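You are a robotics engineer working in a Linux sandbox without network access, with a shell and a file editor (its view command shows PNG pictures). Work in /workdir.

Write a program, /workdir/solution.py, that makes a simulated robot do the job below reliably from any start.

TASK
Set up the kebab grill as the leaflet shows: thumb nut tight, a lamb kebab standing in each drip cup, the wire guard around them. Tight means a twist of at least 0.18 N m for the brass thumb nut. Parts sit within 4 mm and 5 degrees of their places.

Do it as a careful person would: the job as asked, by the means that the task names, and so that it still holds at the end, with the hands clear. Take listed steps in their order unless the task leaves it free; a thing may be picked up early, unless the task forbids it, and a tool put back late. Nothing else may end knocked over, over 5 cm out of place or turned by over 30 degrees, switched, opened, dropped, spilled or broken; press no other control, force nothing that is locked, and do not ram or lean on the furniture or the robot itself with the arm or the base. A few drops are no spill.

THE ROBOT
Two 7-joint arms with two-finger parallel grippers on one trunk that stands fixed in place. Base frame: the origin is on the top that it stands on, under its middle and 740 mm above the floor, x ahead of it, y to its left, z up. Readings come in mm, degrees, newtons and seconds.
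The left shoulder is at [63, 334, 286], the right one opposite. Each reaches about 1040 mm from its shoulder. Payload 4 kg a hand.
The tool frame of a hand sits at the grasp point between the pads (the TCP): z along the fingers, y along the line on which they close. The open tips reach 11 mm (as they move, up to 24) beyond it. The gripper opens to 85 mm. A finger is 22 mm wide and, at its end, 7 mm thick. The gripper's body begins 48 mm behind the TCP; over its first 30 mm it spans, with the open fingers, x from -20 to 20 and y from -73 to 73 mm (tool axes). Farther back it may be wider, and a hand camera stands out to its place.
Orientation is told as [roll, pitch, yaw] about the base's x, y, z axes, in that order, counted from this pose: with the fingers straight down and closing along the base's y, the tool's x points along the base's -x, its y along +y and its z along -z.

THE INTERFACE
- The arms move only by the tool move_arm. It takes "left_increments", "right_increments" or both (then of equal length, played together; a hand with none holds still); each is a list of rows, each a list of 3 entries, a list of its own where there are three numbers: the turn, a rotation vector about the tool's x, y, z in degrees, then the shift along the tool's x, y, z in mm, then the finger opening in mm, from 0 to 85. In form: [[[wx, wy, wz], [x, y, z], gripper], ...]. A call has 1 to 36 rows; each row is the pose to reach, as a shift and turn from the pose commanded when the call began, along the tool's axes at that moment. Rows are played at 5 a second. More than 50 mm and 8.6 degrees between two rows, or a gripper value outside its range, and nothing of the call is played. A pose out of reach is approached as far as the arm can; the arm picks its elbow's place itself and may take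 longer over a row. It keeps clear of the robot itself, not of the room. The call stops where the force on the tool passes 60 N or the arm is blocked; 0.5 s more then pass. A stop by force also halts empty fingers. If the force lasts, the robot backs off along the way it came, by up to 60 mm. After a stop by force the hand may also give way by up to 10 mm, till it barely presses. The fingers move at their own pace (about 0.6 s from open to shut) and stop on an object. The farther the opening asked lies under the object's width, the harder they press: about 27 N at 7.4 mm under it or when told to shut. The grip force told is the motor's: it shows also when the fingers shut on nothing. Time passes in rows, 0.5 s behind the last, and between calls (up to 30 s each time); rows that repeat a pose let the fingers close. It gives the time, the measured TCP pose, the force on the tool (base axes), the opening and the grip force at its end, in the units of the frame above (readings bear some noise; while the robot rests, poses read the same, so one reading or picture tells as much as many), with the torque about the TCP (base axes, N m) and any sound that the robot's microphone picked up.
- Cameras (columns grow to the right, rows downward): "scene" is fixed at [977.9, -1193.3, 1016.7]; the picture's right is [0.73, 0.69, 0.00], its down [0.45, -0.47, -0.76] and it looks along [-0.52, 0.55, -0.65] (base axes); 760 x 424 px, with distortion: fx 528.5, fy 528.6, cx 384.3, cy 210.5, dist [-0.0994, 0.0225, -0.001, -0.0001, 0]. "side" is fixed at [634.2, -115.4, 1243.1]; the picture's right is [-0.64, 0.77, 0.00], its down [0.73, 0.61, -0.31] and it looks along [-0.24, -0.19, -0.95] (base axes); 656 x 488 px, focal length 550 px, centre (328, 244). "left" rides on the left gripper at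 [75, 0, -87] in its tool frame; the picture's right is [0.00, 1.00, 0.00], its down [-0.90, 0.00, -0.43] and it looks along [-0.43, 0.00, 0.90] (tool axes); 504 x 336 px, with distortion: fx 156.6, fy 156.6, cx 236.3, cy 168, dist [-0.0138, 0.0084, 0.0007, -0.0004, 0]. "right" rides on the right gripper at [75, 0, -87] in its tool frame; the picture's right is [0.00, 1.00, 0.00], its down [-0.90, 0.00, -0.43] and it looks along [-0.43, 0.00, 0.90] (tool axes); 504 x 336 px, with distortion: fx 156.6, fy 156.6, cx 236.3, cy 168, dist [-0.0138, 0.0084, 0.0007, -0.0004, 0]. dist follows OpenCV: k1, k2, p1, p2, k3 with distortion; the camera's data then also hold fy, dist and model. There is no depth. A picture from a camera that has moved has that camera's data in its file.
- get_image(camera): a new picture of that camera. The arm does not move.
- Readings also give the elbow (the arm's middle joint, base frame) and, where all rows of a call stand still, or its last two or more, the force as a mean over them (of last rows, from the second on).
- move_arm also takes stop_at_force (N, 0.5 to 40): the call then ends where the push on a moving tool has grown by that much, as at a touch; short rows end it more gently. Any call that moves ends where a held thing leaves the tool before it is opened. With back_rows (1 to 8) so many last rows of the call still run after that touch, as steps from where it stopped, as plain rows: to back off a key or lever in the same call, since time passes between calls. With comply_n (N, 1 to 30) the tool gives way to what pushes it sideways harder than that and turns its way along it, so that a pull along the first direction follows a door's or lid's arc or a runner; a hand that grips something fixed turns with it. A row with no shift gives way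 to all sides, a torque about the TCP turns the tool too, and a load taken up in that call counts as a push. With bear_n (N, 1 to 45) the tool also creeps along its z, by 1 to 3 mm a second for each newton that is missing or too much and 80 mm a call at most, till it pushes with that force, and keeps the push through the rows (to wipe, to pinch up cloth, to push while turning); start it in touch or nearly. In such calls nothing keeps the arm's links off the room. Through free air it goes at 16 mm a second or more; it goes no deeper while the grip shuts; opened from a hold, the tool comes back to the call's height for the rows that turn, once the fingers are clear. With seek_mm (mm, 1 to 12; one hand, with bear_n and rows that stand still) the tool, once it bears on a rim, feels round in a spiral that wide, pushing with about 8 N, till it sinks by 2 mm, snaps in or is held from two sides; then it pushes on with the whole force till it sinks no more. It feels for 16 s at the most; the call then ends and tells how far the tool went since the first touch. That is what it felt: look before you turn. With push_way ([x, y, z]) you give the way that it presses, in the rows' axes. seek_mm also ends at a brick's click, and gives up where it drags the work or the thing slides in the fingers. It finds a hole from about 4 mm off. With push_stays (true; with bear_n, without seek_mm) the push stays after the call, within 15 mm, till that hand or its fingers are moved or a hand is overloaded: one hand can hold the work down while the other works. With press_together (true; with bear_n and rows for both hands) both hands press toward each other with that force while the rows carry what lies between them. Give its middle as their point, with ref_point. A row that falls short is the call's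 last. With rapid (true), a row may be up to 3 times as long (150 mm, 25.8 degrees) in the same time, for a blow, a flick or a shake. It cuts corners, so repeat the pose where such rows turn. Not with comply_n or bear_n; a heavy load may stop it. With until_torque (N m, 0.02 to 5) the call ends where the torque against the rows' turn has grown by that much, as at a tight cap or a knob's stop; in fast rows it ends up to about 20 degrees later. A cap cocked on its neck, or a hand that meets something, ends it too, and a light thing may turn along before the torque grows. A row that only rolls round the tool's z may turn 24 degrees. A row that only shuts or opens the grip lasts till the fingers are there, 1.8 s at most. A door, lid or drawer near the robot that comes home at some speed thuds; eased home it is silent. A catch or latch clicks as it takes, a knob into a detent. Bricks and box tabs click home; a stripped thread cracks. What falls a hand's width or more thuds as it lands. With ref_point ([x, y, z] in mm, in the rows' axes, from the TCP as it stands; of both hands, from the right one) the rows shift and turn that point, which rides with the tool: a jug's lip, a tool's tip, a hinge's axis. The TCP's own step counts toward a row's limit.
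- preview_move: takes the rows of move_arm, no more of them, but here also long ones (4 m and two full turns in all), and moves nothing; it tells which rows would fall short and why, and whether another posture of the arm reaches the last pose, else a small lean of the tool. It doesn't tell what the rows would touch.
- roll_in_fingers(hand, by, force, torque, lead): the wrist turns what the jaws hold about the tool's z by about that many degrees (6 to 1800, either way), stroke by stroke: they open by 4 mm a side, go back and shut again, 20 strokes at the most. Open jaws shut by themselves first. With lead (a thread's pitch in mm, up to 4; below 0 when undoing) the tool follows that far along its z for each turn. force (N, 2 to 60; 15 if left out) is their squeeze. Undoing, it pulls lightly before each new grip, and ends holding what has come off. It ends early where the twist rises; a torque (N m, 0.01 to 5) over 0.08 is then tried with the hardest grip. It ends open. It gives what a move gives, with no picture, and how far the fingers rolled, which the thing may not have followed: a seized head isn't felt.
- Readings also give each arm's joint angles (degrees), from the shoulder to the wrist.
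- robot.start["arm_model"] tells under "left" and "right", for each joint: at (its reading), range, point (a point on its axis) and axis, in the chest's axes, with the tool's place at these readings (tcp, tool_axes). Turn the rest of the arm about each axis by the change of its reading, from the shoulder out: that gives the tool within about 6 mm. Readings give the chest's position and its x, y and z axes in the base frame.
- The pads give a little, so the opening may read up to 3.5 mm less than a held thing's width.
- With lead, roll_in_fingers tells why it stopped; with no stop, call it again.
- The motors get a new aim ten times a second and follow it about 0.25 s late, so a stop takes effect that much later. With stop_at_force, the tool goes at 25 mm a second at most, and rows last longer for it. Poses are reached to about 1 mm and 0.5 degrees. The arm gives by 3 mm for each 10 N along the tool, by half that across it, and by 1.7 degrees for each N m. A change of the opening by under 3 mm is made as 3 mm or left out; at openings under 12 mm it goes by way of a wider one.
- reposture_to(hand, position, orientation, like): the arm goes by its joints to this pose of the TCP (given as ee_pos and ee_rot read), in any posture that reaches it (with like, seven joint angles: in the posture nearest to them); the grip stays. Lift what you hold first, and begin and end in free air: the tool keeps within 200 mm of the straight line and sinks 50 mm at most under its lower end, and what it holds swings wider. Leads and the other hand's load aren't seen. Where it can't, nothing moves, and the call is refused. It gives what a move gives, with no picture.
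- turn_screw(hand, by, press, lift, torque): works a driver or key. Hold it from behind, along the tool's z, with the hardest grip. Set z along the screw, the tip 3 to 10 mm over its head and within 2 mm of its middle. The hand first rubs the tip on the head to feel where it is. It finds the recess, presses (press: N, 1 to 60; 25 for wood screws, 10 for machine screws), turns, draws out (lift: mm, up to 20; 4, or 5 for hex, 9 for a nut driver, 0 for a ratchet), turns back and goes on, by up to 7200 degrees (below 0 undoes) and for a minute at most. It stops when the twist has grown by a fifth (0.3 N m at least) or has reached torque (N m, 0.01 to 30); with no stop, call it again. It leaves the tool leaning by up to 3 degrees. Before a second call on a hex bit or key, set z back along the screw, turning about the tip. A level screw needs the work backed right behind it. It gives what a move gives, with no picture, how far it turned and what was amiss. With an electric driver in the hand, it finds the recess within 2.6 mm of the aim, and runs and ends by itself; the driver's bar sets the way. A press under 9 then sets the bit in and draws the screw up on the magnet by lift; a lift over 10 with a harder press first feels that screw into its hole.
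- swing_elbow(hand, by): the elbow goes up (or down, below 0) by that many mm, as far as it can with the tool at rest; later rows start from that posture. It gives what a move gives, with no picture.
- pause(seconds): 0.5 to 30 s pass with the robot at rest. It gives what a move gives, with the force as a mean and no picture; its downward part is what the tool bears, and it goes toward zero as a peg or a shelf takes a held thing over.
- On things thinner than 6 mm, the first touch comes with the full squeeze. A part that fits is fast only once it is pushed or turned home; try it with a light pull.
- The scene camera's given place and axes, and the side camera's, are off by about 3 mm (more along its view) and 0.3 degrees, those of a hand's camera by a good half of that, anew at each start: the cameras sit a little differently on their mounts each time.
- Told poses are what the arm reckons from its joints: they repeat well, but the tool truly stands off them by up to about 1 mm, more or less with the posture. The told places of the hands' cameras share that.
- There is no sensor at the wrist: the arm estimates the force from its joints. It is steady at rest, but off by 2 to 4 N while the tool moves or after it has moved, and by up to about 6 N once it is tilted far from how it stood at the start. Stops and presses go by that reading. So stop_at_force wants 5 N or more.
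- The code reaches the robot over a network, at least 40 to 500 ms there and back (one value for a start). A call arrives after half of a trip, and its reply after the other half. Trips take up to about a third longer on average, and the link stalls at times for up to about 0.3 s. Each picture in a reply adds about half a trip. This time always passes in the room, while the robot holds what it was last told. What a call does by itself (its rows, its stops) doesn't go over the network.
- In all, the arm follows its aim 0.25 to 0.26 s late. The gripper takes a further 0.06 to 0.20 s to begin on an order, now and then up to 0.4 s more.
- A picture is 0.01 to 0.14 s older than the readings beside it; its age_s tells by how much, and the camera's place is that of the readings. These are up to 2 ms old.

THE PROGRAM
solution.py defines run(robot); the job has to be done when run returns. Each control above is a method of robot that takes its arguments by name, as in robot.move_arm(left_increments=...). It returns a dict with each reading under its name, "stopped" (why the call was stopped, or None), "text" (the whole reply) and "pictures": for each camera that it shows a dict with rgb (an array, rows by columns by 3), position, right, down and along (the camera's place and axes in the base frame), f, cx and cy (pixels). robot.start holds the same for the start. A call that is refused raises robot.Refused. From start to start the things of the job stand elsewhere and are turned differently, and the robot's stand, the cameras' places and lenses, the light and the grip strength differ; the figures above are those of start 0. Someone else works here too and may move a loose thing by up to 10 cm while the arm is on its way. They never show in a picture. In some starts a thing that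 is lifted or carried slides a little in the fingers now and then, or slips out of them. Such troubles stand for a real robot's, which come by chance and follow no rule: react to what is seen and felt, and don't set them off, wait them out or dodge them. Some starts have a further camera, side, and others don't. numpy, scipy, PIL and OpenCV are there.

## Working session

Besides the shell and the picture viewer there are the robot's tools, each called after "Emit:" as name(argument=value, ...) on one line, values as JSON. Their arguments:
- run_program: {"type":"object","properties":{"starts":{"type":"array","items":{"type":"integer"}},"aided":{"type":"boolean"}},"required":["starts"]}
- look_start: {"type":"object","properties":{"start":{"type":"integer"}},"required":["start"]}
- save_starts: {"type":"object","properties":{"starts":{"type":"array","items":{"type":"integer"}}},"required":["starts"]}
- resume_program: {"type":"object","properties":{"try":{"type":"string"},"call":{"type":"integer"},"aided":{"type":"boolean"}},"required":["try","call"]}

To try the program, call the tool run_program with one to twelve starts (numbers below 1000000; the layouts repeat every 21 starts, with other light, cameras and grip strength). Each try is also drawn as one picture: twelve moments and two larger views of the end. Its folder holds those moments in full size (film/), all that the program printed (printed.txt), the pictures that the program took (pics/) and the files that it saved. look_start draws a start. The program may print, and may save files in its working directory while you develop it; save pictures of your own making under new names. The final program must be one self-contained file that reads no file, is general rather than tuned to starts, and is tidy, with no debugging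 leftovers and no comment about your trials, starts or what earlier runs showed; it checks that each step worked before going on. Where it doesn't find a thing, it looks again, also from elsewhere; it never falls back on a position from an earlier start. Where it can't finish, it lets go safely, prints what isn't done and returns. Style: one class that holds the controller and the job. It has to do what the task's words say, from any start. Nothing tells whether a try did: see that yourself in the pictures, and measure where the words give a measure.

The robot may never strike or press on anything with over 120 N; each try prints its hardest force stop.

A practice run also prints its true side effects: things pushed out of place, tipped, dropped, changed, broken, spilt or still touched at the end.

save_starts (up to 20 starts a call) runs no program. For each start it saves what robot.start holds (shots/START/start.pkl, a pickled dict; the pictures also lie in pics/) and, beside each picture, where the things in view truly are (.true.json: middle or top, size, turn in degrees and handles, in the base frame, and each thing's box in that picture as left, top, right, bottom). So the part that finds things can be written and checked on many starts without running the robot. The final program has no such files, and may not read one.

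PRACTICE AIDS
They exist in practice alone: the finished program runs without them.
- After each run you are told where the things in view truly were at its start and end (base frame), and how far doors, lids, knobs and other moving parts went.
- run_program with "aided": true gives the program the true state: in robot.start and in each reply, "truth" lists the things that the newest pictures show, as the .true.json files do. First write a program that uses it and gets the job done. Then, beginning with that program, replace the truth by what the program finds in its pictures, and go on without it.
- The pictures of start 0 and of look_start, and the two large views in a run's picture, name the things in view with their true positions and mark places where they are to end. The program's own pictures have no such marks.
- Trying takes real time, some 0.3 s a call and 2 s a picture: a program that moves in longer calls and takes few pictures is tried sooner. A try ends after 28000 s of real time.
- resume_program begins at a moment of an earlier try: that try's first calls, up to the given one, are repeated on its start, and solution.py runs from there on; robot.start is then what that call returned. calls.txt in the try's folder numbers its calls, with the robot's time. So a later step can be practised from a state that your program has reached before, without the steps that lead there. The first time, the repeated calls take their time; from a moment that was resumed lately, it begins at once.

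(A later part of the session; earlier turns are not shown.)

View /workdir/tmp/a.png

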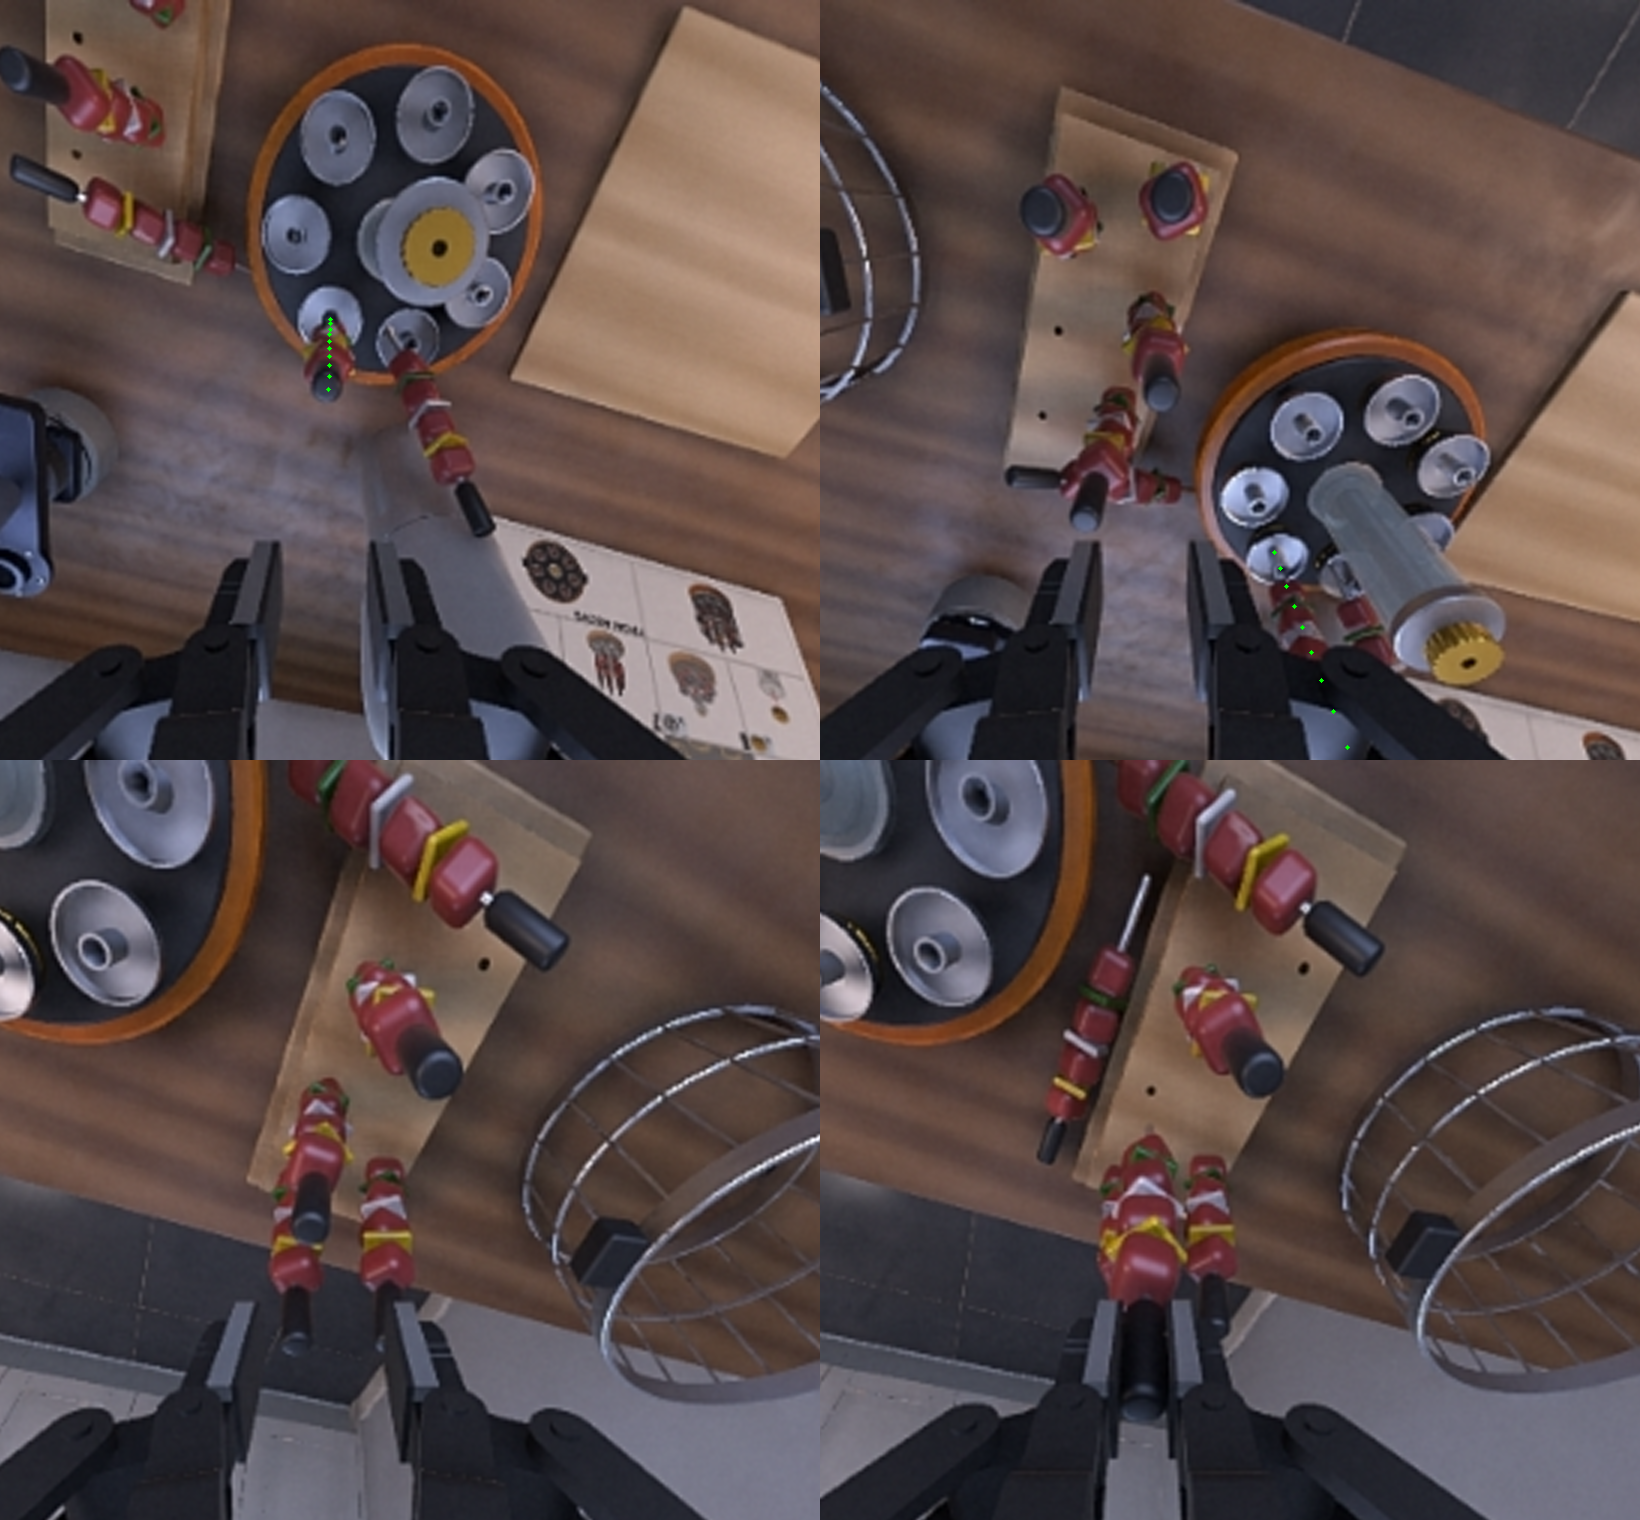

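```bash
cd /workdir; wc -l dev/src/*; cat dev/src/0_head.py dev/src/1_motion.py
```

```text
   104 dev/src/0_head.py
   359 dev/src/1_motion.py
   253 dev/src/2_plan.py
   113 dev/src/3_vision.py
   108 dev/src/4_find.py
   280 dev/src/5_parts.py
   123 dev/src/5_zfallen.py
   203 dev/src/6_scene.py
   317 dev/src/7_job.py
  1860 total
"""Set up the kebab grill as its leaflet shows.

Lengths are in mm and angles in degrees. Poses are 4x4 frames in the robot's base frame. A part's
frame has its origin in the middle of its foot and z along its axis.
"""
import contextlib
import itertools
from types import SimpleNamespace as Item

import cv2
import numpy as np
from scipy import ndimage, optimize
from scipy.spatial.transform import Rotation

HANDS = ('left', 'right')
UP = np.array([0., 0., 1.])

# The robot.
UPPER_ARM, FOREARM, WRIST = 420.8, 314.4, 309.4
PAD_HALF, FINGER_LINK = 11., 57.15
CAMERA = np.array([75., 0., -87.])
HAND_BOXES = [((62, 98), (-24, 24), (-118, -83)), ((38, 62), (-15, 15), (-120, -105)),
              ((-56, -31), (-22, 22), (-125, -82)), ((55, 85), (-45, 45), (-190, -145))]
HAND_DRUMS = [(38, -100), (38, -120), (46, -142), (46, -175), (46, -210), (46, -250), (50, -300)]
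STAND = [(0., 0., 50., -1., 130.), (-60., 0., 40., -1., 130.), (-105., 0., 40., -1., 1500.)]

# The grill.
BASE_RADIUS, PLATE_RADIUS, PLATE_Z, STUD_Z, GUARD_RADIUS = 107., 94., 48., 204., 97.5
SEATS, SEAT_CIRCLE, SEAT_RADIUS, SEAT_Z = 7, 68., 18., 54.
BOARD_HALF, BOARD_Z = np.array([124., 148.]), 10.
RACK_HALF, RACK_Z, HOLE_Z = np.array([110., 46.]), 35., 10.
HOLES = np.array([(30. * index, 26. * (-1) ** index, 0.) for index in range(-3, 4)])
NUT_Z, NUT_TORQUE = 196., .35
CUBES = np.array([46., 75., 104., 133.])

# Each kind of part as a stack of cylinders (radius, from, to).
SHAPES = {
    'ring': [(26., 0., 10.), (17., 10., 17.)],
    'tube': [(23., 0., 130.)],
    'cap': [(17.5, 0., 6.), (25., 6., 14.)],
    'nut': [(7.5, 0., 5.), (14.7, 5., 16.)],
    'cup': [(15., 0., 8.), (23.3, 8., 20.), (6.5, 20., 34.)],
    'kebab': [(2.25, 0., 36.), (13.5, 36., 141.), (6.3, 141., 180.)],
    'guard': [(100., 0., 148.)],
}
# What shows of each in a picture: rims (radius, height, weight; a weight under 0 marks a lower rim,
# of which the near half shows), a dark hole (height, radius in it, radius on its wall, weight) and
# straight sides (radius, from, to, weight).
MARKS = {
    'ring': Item(rims=[(26.2, 10., .4), (26.2, 0., -.1), (8.8, 17.3, .25), (17., 17.3, .1)], hole=(17., 6., 13., .2),
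                 sides=None),
    'tube': Item(rims=[(23., 130., .35), (18.3, 130., .2), (23., 0., -.15)], hole=None, sides=(23., 5., 125., .5)),
    'cap': Item(rims=[(25.2, 13.5, .55), (25.2, 6., -.1), (3., 14., .15)], hole=(14., 1., 7., .25), sides=None),
    'nut': Item(rims=[(14.5, 16., .55), (14.5, 4., -.1), (3., 16., .15)], hole=(16., 1., 7., .25), sides=None),
    'cup': Item(rims=[(23.7, 20.5, .6), (4., 33.7, .3)], hole=(33.7, 2., 5.7, .15), sides=None),
    'kebab': Item(rims=[(6., 180., .4)], hole=None, sides=(6.2, 146., 177., .6)),
    'guard': Item(rims=[(97.5, 148., .5), (97.5, 77., .25), (97.5, 16.5, .25)], hole=None, sides=None),
}
# How each is gripped: height of the pads' lowest corner over the foot, length of the contact above
# it, finger gap before the grip, width in the grip, opening asked (what may break is pressed less),
# and the tool's leans, the preferred one first.
GRIPS = {
    'ring': Item(low=2.5, length=8., gap=68., width=50., shut=43., tilts=(40, 44, -54, -58)),
    'tube': Item(low=98., length=30., gap=68., width=46., shut=38., tilts=(0, 15, -15, 30, -30)),
    'cap': Item(low=3.5, length=14., gap=68., width=50., shut=0., tilts=(0, 15, -15, 30, -30)),
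    'nut': Item(low=4.5, length=12., gap=50., width=29., shut=0., tilts=(0, 15, -15, 30, -30)),
    'cup': Item(low=22., length=12., gap=32., width=13., shut=0., tilts=(22, 15, 30, 38, 46, 54, -30, -38)),
    'kebab': Item(low=148., length=32., gap=34., width=12.5, shut=7., tilts=(15, 0, 25)),
    'guard': Item(low=133., length=15., gap=30., width=4.5, shut=0., tilts=(0,)),
}
# Where the pads may hold a part that lies awkwardly (from, to, width), and the tilts at which it may
# be set down on the way, the better ones first: let go at one of the first group, it falls upright.
ZONES = {'ring': [(0., 10., 50.)], 'tube': [(70., 125., 46.)], 'cap': [(6., 14., 50.)], 'nut': [(5., 16., 29.)],
         'cup': [(21., 34., 13.), (8., 20., 46.), (0., 8., 30.)], 'guard': [],
         'kebab': [(148., 180., 12.5), *((cube - 9, cube + 9, 27.) for cube in CUBES)]}
RESTS = {'ring': [(0, 25, 45, 60), (66,), (85,), (180,)], 'cap': [(0, 25, 45, 60, 70), (78,), (180,)],
         'nut': [(0, 25, 45, 58), (66, 90), (180,)], 'cup': [(0, 20, 35), (60, 80), (138,)],
         'tube': [(0,), (90,)], 'kebab': [(90,)], 'guard': [(0,)]}
# Where each goes: the height of its foot, and how far over that it is aimed, first can catch, and
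# may seem to stand when it is home.
PLACES = {
    'ring': Item(z=48., drop=175., entry=130., slack=3.),
    'tube': Item(z=58., drop=168., entry=7., slack=4.),
    'cap': Item(z=182., drop=45., entry=22., slack=3.),
    'nut': Item(z=201., drop=30., entry=3., slack=3.),
    'cup': Item(z=48., drop=40., entry=6., slack=3.),
    'kebab': Item(z=58., drop=45., entry=24., slack=6.),
    'guard': Item(z=40., drop=222., entry=8., slack=7.5),
}


class KebabGrill:
    """The controller of the two arms and the job that they do."""

    def __init__(self, robot):
        self.robot, self.now = robot, robot.start
        self.shoulder = {hand: self.now['chest position'] + np.array([60., side, 0.])
                         for hand, side in zip(HANDS, (330., -330.))}
        self.aim = {hand: self.pose(hand) for hand in HANDS}
        self.gap, self.opening = dict.fromkeys(HANDS, 85.), dict.fromkeys(HANDS, 85.)
        self.load, self.mount, self.busy, self.doubt = dict.fromkeys(HANDS), {}, None, None
        self.grill, self.front, self.area, self.board, self.rack = None, 0., None, None, None
        self.parts, self.cups, self.unknown, self.misses, self.tried = [], {}, [], [], []

    # ---------------------------------------------------------------- frames

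    @staticmethod
    def frame(position=(0., 0., 0.), axes=np.eye(3)):
        position, axes = np.asarray(position, float), np.asarray(axes, float)
        out = np.zeros(np.broadcast_shapes(position.shape[:-1], axes.shape[:-2]) + (4, 4))
        out[..., :3, :3], out[..., :3, 3], out[..., 3, 3] = axes, position, 1.
        return out

    @staticmethod
    def shifted(pose, by):
        by = np.asarray(by, float)
        out = pose + np.zeros(by.shape[:-1] + (4, 4))
        out[..., :3, 3] += by
        return out

    @staticmethod
    def turn(vector):
        vector = np.asarray(vector, float)
        matrices = Rotation.from_rotvec(vector.reshape(-1, 3), degrees=True).as_matrix()
        return matrices.reshape(vector.shape[:-1] + (3, 3))

    @classmethod
    def spin(cls, angle):
        return cls.turn(np.multiply.outer(angle, UP))

    @staticmethod
    def swing(start, end):
        """The shortest turn from one direction to another, as a rotation vector."""
        normal = np.cross(start, end)
        size = np.linalg.norm(normal, axis=-1, keepdims=True)
        angle = np.degrees(np.arctan2(size, np.sum(start * end, -1, keepdims=True)))
        return np.where(size > 1e-9, normal / np.maximum(size, 1e-9), [1., 0., 0.]) * angle

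    @staticmethod
    def flat(angle):
        angle = np.radians(angle)
        return np.stack([np.cos(angle), np.sin(angle), np.zeros_like(angle)], -1)

    @staticmethod
    def bearing(vector):
        return np.degrees(np.arctan2(vector[..., 1], vector[..., 0]))

    @staticmethod
    def wrap(angle, period=360.):
        return (angle + period / 2) % period - period / 2

    @staticmethod
    def apply(pose, points):
        return points @ np.swapaxes(pose[..., :3, :3], -1, -2) + pose[..., None, :3, 3]

    @classmethod
    def facing(cls, heading, tilt=0.):
        """Tool axes with the camera toward `heading`; the wrist leans that way by `tilt`."""
        lean = cls.turn(np.multiply.outer(tilt, [0., -1., 0.]))
        return cls.spin(heading) @ np.diag([1., -1., -1.]) @ lean

    @classmethod
    def line(cls, start, end, step=45., turn=8.):
        """Poses on the straight way to `end`, without `start`."""
        shift = end[:3, 3] - start[:3, 3]
        vector = Rotation.from_matrix(start[:3, :3].T @ end[:3, :3]).as_rotvec(degrees=True)
        count = int(np.ceil(max(np.linalg.norm(shift) / step, np.linalg.norm(vector) / turn, 1.)))
        share = np.arange(1, count + 1)[:, None] / count
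        return cls.frame(start[:3, 3] + share * shift, start[:3, :3] @ cls.turn(share * vector))

    # ---------------------------------------------------------------- the arms

    def pose(self, hand):
        axes = Rotation.from_euler('xyz', self.now[hand + '_ee_rot'], degrees=True).as_matrix()
        return self.frame(self.now[hand + '_ee_pos'], axes @ np.diag([-1., 1., -1.]))

    def posture(self, hand, poses):
        """The elbow-up posture of tool poses, with `slack`, its least distance to a joint limit."""
        x, z = poses[..., :3, 0], poses[..., :3, 2]
        wrist = poses[..., :3, 3] - WRIST * z - self.shoulder[hand]
        span, radius = np.linalg.norm(wrist, axis=-1), np.hypot(wrist[..., 0], wrist[..., 1])
        azimuth = self.bearing(wrist)
        out = self.flat(azimuth)
        cosine = (span ** 2 + UPPER_ARM ** 2 - FOREARM ** 2) / (2 * span * UPPER_ARM)
        rise = np.arctan2(wrist[..., 2], radius) + np.arccos(np.clip(cosine, -1, 1))
        elbow = UPPER_ARM * (np.cos(rise)[..., None] * out + np.sin(rise)[..., None] * UP)
        fore = (wrist - elbow) / np.linalg.norm(wrist - elbow, axis=-1, keepdims=True)
        normal, side = np.cross(fore, z), np.cross(UP, out)
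        across = np.cross(z, normal)

        def angle(start, end, about):
            return np.degrees(np.arctan2(np.sum(np.cross(start, end) * about, -1), np.sum(start * end, -1)))

        bend = np.degrees(np.arccos(np.clip(np.sum(fore * z, -1), -1, 1)))
        twist, roll = angle(side, normal, fore), angle(across, x, z)
        slack = np.min([(span - 250) / 3, (724 - span) / 2, (radius - 110) / 3, bend - 14, 113 - bend,
                        115 - abs(twist), (150 - abs(roll)) / 2, (135 - abs(azimuth)) / 2], axis=0)
        mirror = np.sign(self.shoulder[hand][1])
        fold = np.degrees(rise - np.arctan2(fore[..., 2], np.sum(fore * out, -1)))
        joints = [-mirror * azimuth, 90 - np.degrees(rise), 0., fold, mirror * twist, bend, mirror * roll]
        return Item(slack=slack, roll=roll, joints=joints,
                    elbow=elbow + self.shoulder[hand], wrist=wrist + self.shoulder[hand])

    @staticmethod
    def tip_reach(opening):
        """How far the finger tips stand beyond the TCP."""
        return np.sqrt(FINGER_LINK ** 2 - (opening / 2 - 6.) ** 2) - 33.2

    @classmethod
    def finger_boxes(cls, opening):
        """The fingers and their knuckles as boxes (x, y and z ranges) in the tool frame."""
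        tip, half, wide = cls.tip_reach(opening), opening / 2, 61 + 12 * np.sqrt(opening / 85)
        finger = np.array([[(-11, 11), (half, half + 6.5), (tip - 7, tip)],
                           [(-11, 11), (half, half + 13.5), (tip - 42, tip - 7)],
                           [(-14, 14), (half + 3, half + 31), (tip - 62, tip - 46)]])
        return [*finger, *(finger * [[1], [-1], [1]]), np.array([(-20, 20), (-wide, wide), (-90, -48)])]

    @staticmethod
    def box_points(box, step):
        grid = np.stack(np.meshgrid(*[np.linspace(a, b, int(np.ceil(abs(b - a) / step)) + 1) for a, b in box],
                                    indexing='ij'), -1)
        inner = np.zeros(grid.shape[:3], bool)
        inner[1:-1, 1:-1, 1:-1] = True
        return grid[~inner]

    @classmethod
    def hand_points(cls, *openings):
        """Points on the outside of the gripper, its camera and the wrist, in the tool frame."""
        boxes = [box for opening in openings for box in cls.finger_boxes(opening)[:-1]]
        boxes += [cls.finger_boxes(max(openings))[-1], *HAND_BOXES]
        drums = [radius * cls.flat(np.arange(0, 360, 22.5)) + z * UP for radius, z in HAND_DRUMS]
        return np.vstack([cls.box_points(box, 15.) for box in boxes] + drums)

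    @classmethod
    def part_points(cls, kind):
        """Points on the outside of a part, in its own frame."""
        rings = []
        for radius, low, high in SHAPES[kind]:
            around = radius * cls.flat(np.linspace(0, 360, int(max(4, radius / 3)) + 2, endpoint=False))
            rings += [around + z * UP for z in np.linspace(low, high, int((high - low) / 40) + 2)]
        return np.vstack(rings)

    def body_points(self, hand):
        """The hand as it is now, with what it holds."""
        points, load = self.hand_points(self.gap[hand]), self.load[hand]
        if load is None:
            return points
        return np.vstack([points, self.apply(load.hold, self.part_points(load.kind))])

    @staticmethod
    def distance(points, posts):
        """For each group of points, the least distance to upright cylinders (x, y, radius, from, to)."""
        low, high = points.min(axis=(0, 1)), points.max(axis=(0, 1))
        least = np.full(len(points), 60., np.float32)
        x, y, z = np.moveaxis(points.astype(np.float32), -1, 0).copy()
        for px, py, radius, bottom, top in np.asarray(posts, np.float32):
            reach = radius + 60
            if low[0] - reach < px < high[0] + reach and low[1] - reach < py < high[1] + reach and low[2] < top + 60:
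                side = np.sqrt((x - px) ** 2 + (y - py) ** 2) - radius
                least = np.minimum(least, np.maximum(side, np.maximum(z - top, bottom - z)).min(axis=1))
        return least

    def fence(self, points):
        """How far points keep inside the work area; the room behind and beside it is unknown."""
        back, right, left = self.area
        x, y, z = np.moveaxis(points, -1, 0)
        over = np.minimum(60 + .45 * z, 180)
        low = np.minimum(x - back, np.minimum(y - right, left - y)) + over
        high = np.minimum(x - min(back - 180, -150), np.minimum(y - min(right - 180, -450), max(left + 180, 450) - y))
        return np.maximum(low, np.minimum(high, z - 320)).min(axis=-1)

    def clearance(self, hand, poses, points, posts):
        """How far the given tool points and the forearm stay from the posts and the fence, for each pose."""
        arm, (back, right, left) = self.posture(hand, poses), self.area
        fore = arm.wrist[:, None] + np.linspace(0, 1, 5)[:, None] * (arm.elbow - arm.wrist)[:, None]
        thick = np.array(posts) + [0, 0, 48, -48, 48]
        own = np.hypot(*(thick[:, :2] - self.shoulder[hand][:2]).T) < 1
        points, (x, y, _) = self.apply(poses, points), arm.elbow.T
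        return np.min([self.distance(points, posts), self.distance(fore, thick[~own]), self.fence(points), self.fence(fore) - 45,
                       x - max(back - 240, -130), y - min(right - 80, -385), max(left + 80, 385) - y], axis=0)

    def rest_pose(self, hand):
        """Where a hand waits: high, and well to its own side of the grill."""
        side = np.sign(self.shoulder[hand][1])
        aside = (self.grill[1] - self.shoulder[hand][1]) * side + 500 if self.grill is not None else 0.
        azimuth = side * np.clip(np.degrees(np.arcsin(np.clip(aside / 400, -1, 1))), -20, 70)
        return self.frame(self.shoulder[hand] * [1, 1, 0] + 400 * self.flat(azimuth) + 410 * UP, self.facing(azimuth))

    def robot_posts(self, hand, moving=False):
        """The robot's stand and the other arm as posts; the other arm at rest, unless `hand` is moving now."""
        other = HANDS[hand == 'left']
        pose = self.aim[other] if moving else self.rest_pose(other)
        arm = self.posture(other, pose)
        joints = [self.shoulder[other], arm.elbow, arm.wrist, pose[:3, 3] - 60 * pose[:3, 2]]
        posts = [(*self.shoulder[side][:2], 62., -1., 350.) for side in HANDS] + STAND
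        for start, end, radius in zip(joints, joints[1:], (70., 70., 100.)):
            posts += [(x, y, radius, z - 70, z + 70) for x, y, z in np.linspace(start, end, 5)]
        return posts

    def polar(self, hand, pose):
        """A tool pose as azimuth, radius and height about the arm's column, two leans and a spin."""
        offset = pose[:3, 3] - self.shoulder[hand]
        azimuth = self.bearing(offset)
        axes = self.spin(-azimuth) @ pose[:3, :3]
        lean = self.swing(-UP, axes[:, 2])
        roll = self.posture(hand, pose).roll
        spin = self.wrap(self.bearing(self.turn(-lean) @ axes[:, 0]) + roll) - roll
        return np.array([azimuth, np.hypot(*offset[:2]), pose[2, 3], lean[0], lean[1], spin])

    def sweep(self, hand, knots):
        """Tool poses, one a row, through knots given as by `polar`."""
        pieces = []
        for start, end in zip(knots, knots[1:]):
            change = end - start
            length = np.linalg.norm([np.radians(change[0]) * max(start[1], end[1]), change[1], change[2]])
            angle = abs(change[0] + change[5]) + np.hypot(*change[3:5]) + abs(change[0]) * np.sin(
                np.radians(max(np.hypot(*start[3:5]), np.hypot(*end[3:5]))))
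            count = int(np.ceil(max(length / 44, angle / 8.2) - 1e-3))
            pieces.append(start + np.arange(1, count + 1)[:, None] / max(count, 1) * change)
        way = np.vstack(pieces + [knots[-1]])
        position = self.shoulder[hand] * [1, 1, 0] + way[:, 1:2] * self.flat(way[:, 0]) + way[:, 2:3] * UP
        lean = self.turn(np.c_[way[:, 3:5], np.zeros(len(way))])
        return self.frame(position, self.spin(way[:, 0]) @ lean @ self.facing(way[:, 5]))

    def route(self, hand, goal):
        """The shortest of a family of ways to `goal` that keeps within reach and clear of everything.
        A load is kept back from the table's front edge if that can be done."""
        start, load = self.aim[hand], self.load[hand]
        first, last = self.polar(hand, start), self.polar(hand, goal)
        points, posts = self.body_points(hand), self.posts(hand, moving=True)
        ends = np.array([start, goal])
        slack = min(0., self.posture(hand, ends).slack.min() - 3)
        room = np.minimum(self.clearance(hand, ends, points, posts) - 2, 22.)

        def raised(knot, height, radius=None):
            knot = knot.copy()
            knot[2] = max(knot[2], height)
            if radius:
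                knot[1], knot[3:5] = radius, 0.
            return knot

        def heights(poses):
            body = self.apply(poses, points)
            return (body[..., 2] - self.floor(body, 12.)).min(axis=1)

        ways = []
        for height in (0., 100., 160., 240., 290., 350., 420., 480.):
            for rise in (1., .5, 0.):
                for sink in (1., .5, 0.):
                    up = raised(first, first[2] + rise * (height - first[2]))
                    down = raised(last, last[2] + sink * (height - last[2]))
                    middles = [[], [raised((first + last) / 2, height)]]
                    for radius in (380., 500.):
                        middles += [[raised((first + last) / 2, height, radius)],
                                    [raised(first, height, radius), raised(last, height, radius)]]
                    ways += [np.array([first, up, *middle, down, last]) for middle in middles]
        weights, lowest = np.array([7., 1., 1., 5., 5., 3.]), min(heights(ends).min(), 30.) - 1
        ways = sorted({tuple(np.round(way, 1).ravel()): way for way in ways}.values(),
                      key=lambda way: np.linalg.norm(np.diff(way, axis=0) * weights, axis=1).sum())
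        for margin in (0., 80., np.inf) if load else (np.inf,):
            for knots in ways:
                poses = self.sweep(hand, knots)
                if load:
                    ahead = (np.r_[ends, poses] @ load.hold @ [0., 0., SHAPES[load.kind][-1][2] / 2, 1.])[:, :1]
                    poses = self.shifted(poses, np.minimum(max(*ahead[:2, 0], self.grill[0] + 40) + margin - ahead[2:], 0) * [1, 0, 0])
                if self.posture(hand, poses).slack.min() < slack:
                    continue
                away = np.linalg.norm(poses[:, None, :3, 3] - ends[:, :3, 3], axis=-1)
                needed = np.minimum((room + np.maximum(away - 150, 0) / 5).min(axis=1), 22.)
                if heights(poses).min() >= lowest and np.all(self.clearance(hand, poses, points, posts) >= needed):
                    return np.vstack([self.line(before, after, 49., 8.5) for before, after in zip([start, *poses], poses)])
        return None

    def play(self, hand, poses, **options):
        """Send tool poses as rows. Returns whether the arm was stopped or fell short."""
        for first in range(0, len(poses), 20):
            rows = poses[first:first + 20]
            steps = np.linalg.inv(self.aim[hand]) @ rows
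            turns = Rotation.from_matrix(steps[:, :3, :3]).as_rotvec(degrees=True)
            increments = [[turn.tolist(), step[:3, 3].tolist(), float(self.opening[hand])]
                          for turn, step in zip(turns, steps)]
            self.now = self.robot.move_arm(**{hand + '_increments': increments}, **options)
            reached = self.pose(hand)
            error = np.linalg.inv(rows[-1]) @ reached
            short = np.linalg.norm(error[:3, 3]) > 8 or Rotation.from_matrix(error[:3, :3]).magnitude() > .07
            if self.now['stopped'] or short:
                self.aim[hand] = reached
                return True
            self.aim[hand] = rows[-1]
        return False

    def move(self, hand, goal, step=45., **options):
        return self.play(hand, self.line(self.aim[hand], goal, step), **options)

    def fingers(self, hand, opening):
        """Open or shut the fingers and return the gap between them."""
        self.opening[hand] = opening
        self.play(hand, np.array([self.aim[hand]] * 3))
        self.gap[hand] = float(np.clip(self.now[hand + '_opening'], 0, 85))
        return self.now[hand + '_opening']

    def settle(self, hand, goal, within=.35, tries=3):
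        """Trim the tool's measured pose, or that of its load's foot, toward `goal`."""
        hold = self.load[hand].hold if self.load[hand] else np.eye(4)
        for _ in range(tries):
            error = ((goal - self.pose(hand)) @ hold)[:3, 3]
            if np.hypot(*error[:2]) < within:
                return
            self.move(hand, self.shifted(self.aim[hand], error))

    def raise_elbow(self, hand):
        """The elbow wanders as the arm moves; bring it back on top."""
        top = self.posture(hand, self.aim[hand]).elbow
        if np.linalg.norm(top - self.now[hand + '_elbow']) > 80:
            self.now = self.robot.swing_elbow(hand=hand, by=float(top[2] - self.now[hand + '_elbow'][2] + 20))

    def unwind(self, hand):
        """Rise, and get into the elbow-up posture that the planning counts on."""
        height = 470. if self.load[hand] else 390.
        self.move(hand, self.shifted(self.aim[hand], max(height - self.aim[hand][2, 3], 0.) * UP))
        if np.abs(np.subtract(self.now[hand + '_joint angles'], self.posture(hand, self.aim[hand]).joints)).max() > 75:
            azimuth, radius = self.polar(hand, self.aim[hand])[:2]
            position = self.shoulder[hand] * [1, 1, 0] + np.clip(radius, 350, 450) * self.flat(azimuth) + (height + 20) * UP
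            goal = self.frame(position, self.facing(azimuth))
            self.now = self.robot.reposture_to(
                hand=hand, position=position.tolist(), orientation=[0., 0., float(self.wrap(azimuth + 180))],
                like=[float(angle) for angle in self.posture(hand, goal).joints])
            self.aim[hand] = self.pose(hand)

    def rest(self, hand):
        goal = self.rest_pose(hand)
        return np.linalg.norm(self.aim[hand][:3, 3] - goal[:3, 3]) < 30 or self.follow(hand, goal)

    def travel(self, hand, goal):
        """Bring the other hand to rest and this one to `goal`. False if there is no clear way."""
        other = HANDS[hand == 'left']
        if not self.rest(other):
            self.rest(hand)
            self.rest(other)
        self.busy = hand
        return self.follow(hand, goal)

    def follow(self, hand, goal):
        for _ in range(2):
            poses = self.route(hand, goal)
            if poses is None:
                return False
            for piece in np.array_split(poses, -(-len(poses) // 16)):
                if self.play(hand, piece):
                    break
                self.raise_elbow(hand)
            else:
                return True
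            if self.now['stopped']:
                raise RuntimeError(f"the {hand} hand was stopped on its way ({self.now['stopped']})")
            self.unwind(hand)
        return False

    def rise(self, hand, least):
        """Go straight up by `least`, and on till the hand and its load are clear of what stands about."""
        poses = self.shifted(self.aim[hand], np.arange(least, 260., 10.)[:, None] * UP)
        room = self.clearance(hand, poses, self.body_points(hand), self.posts(hand, moving=True))
        return self.move(hand, poses[np.argmax(room > min(room.max() - 1, 8.))], 18.)
```

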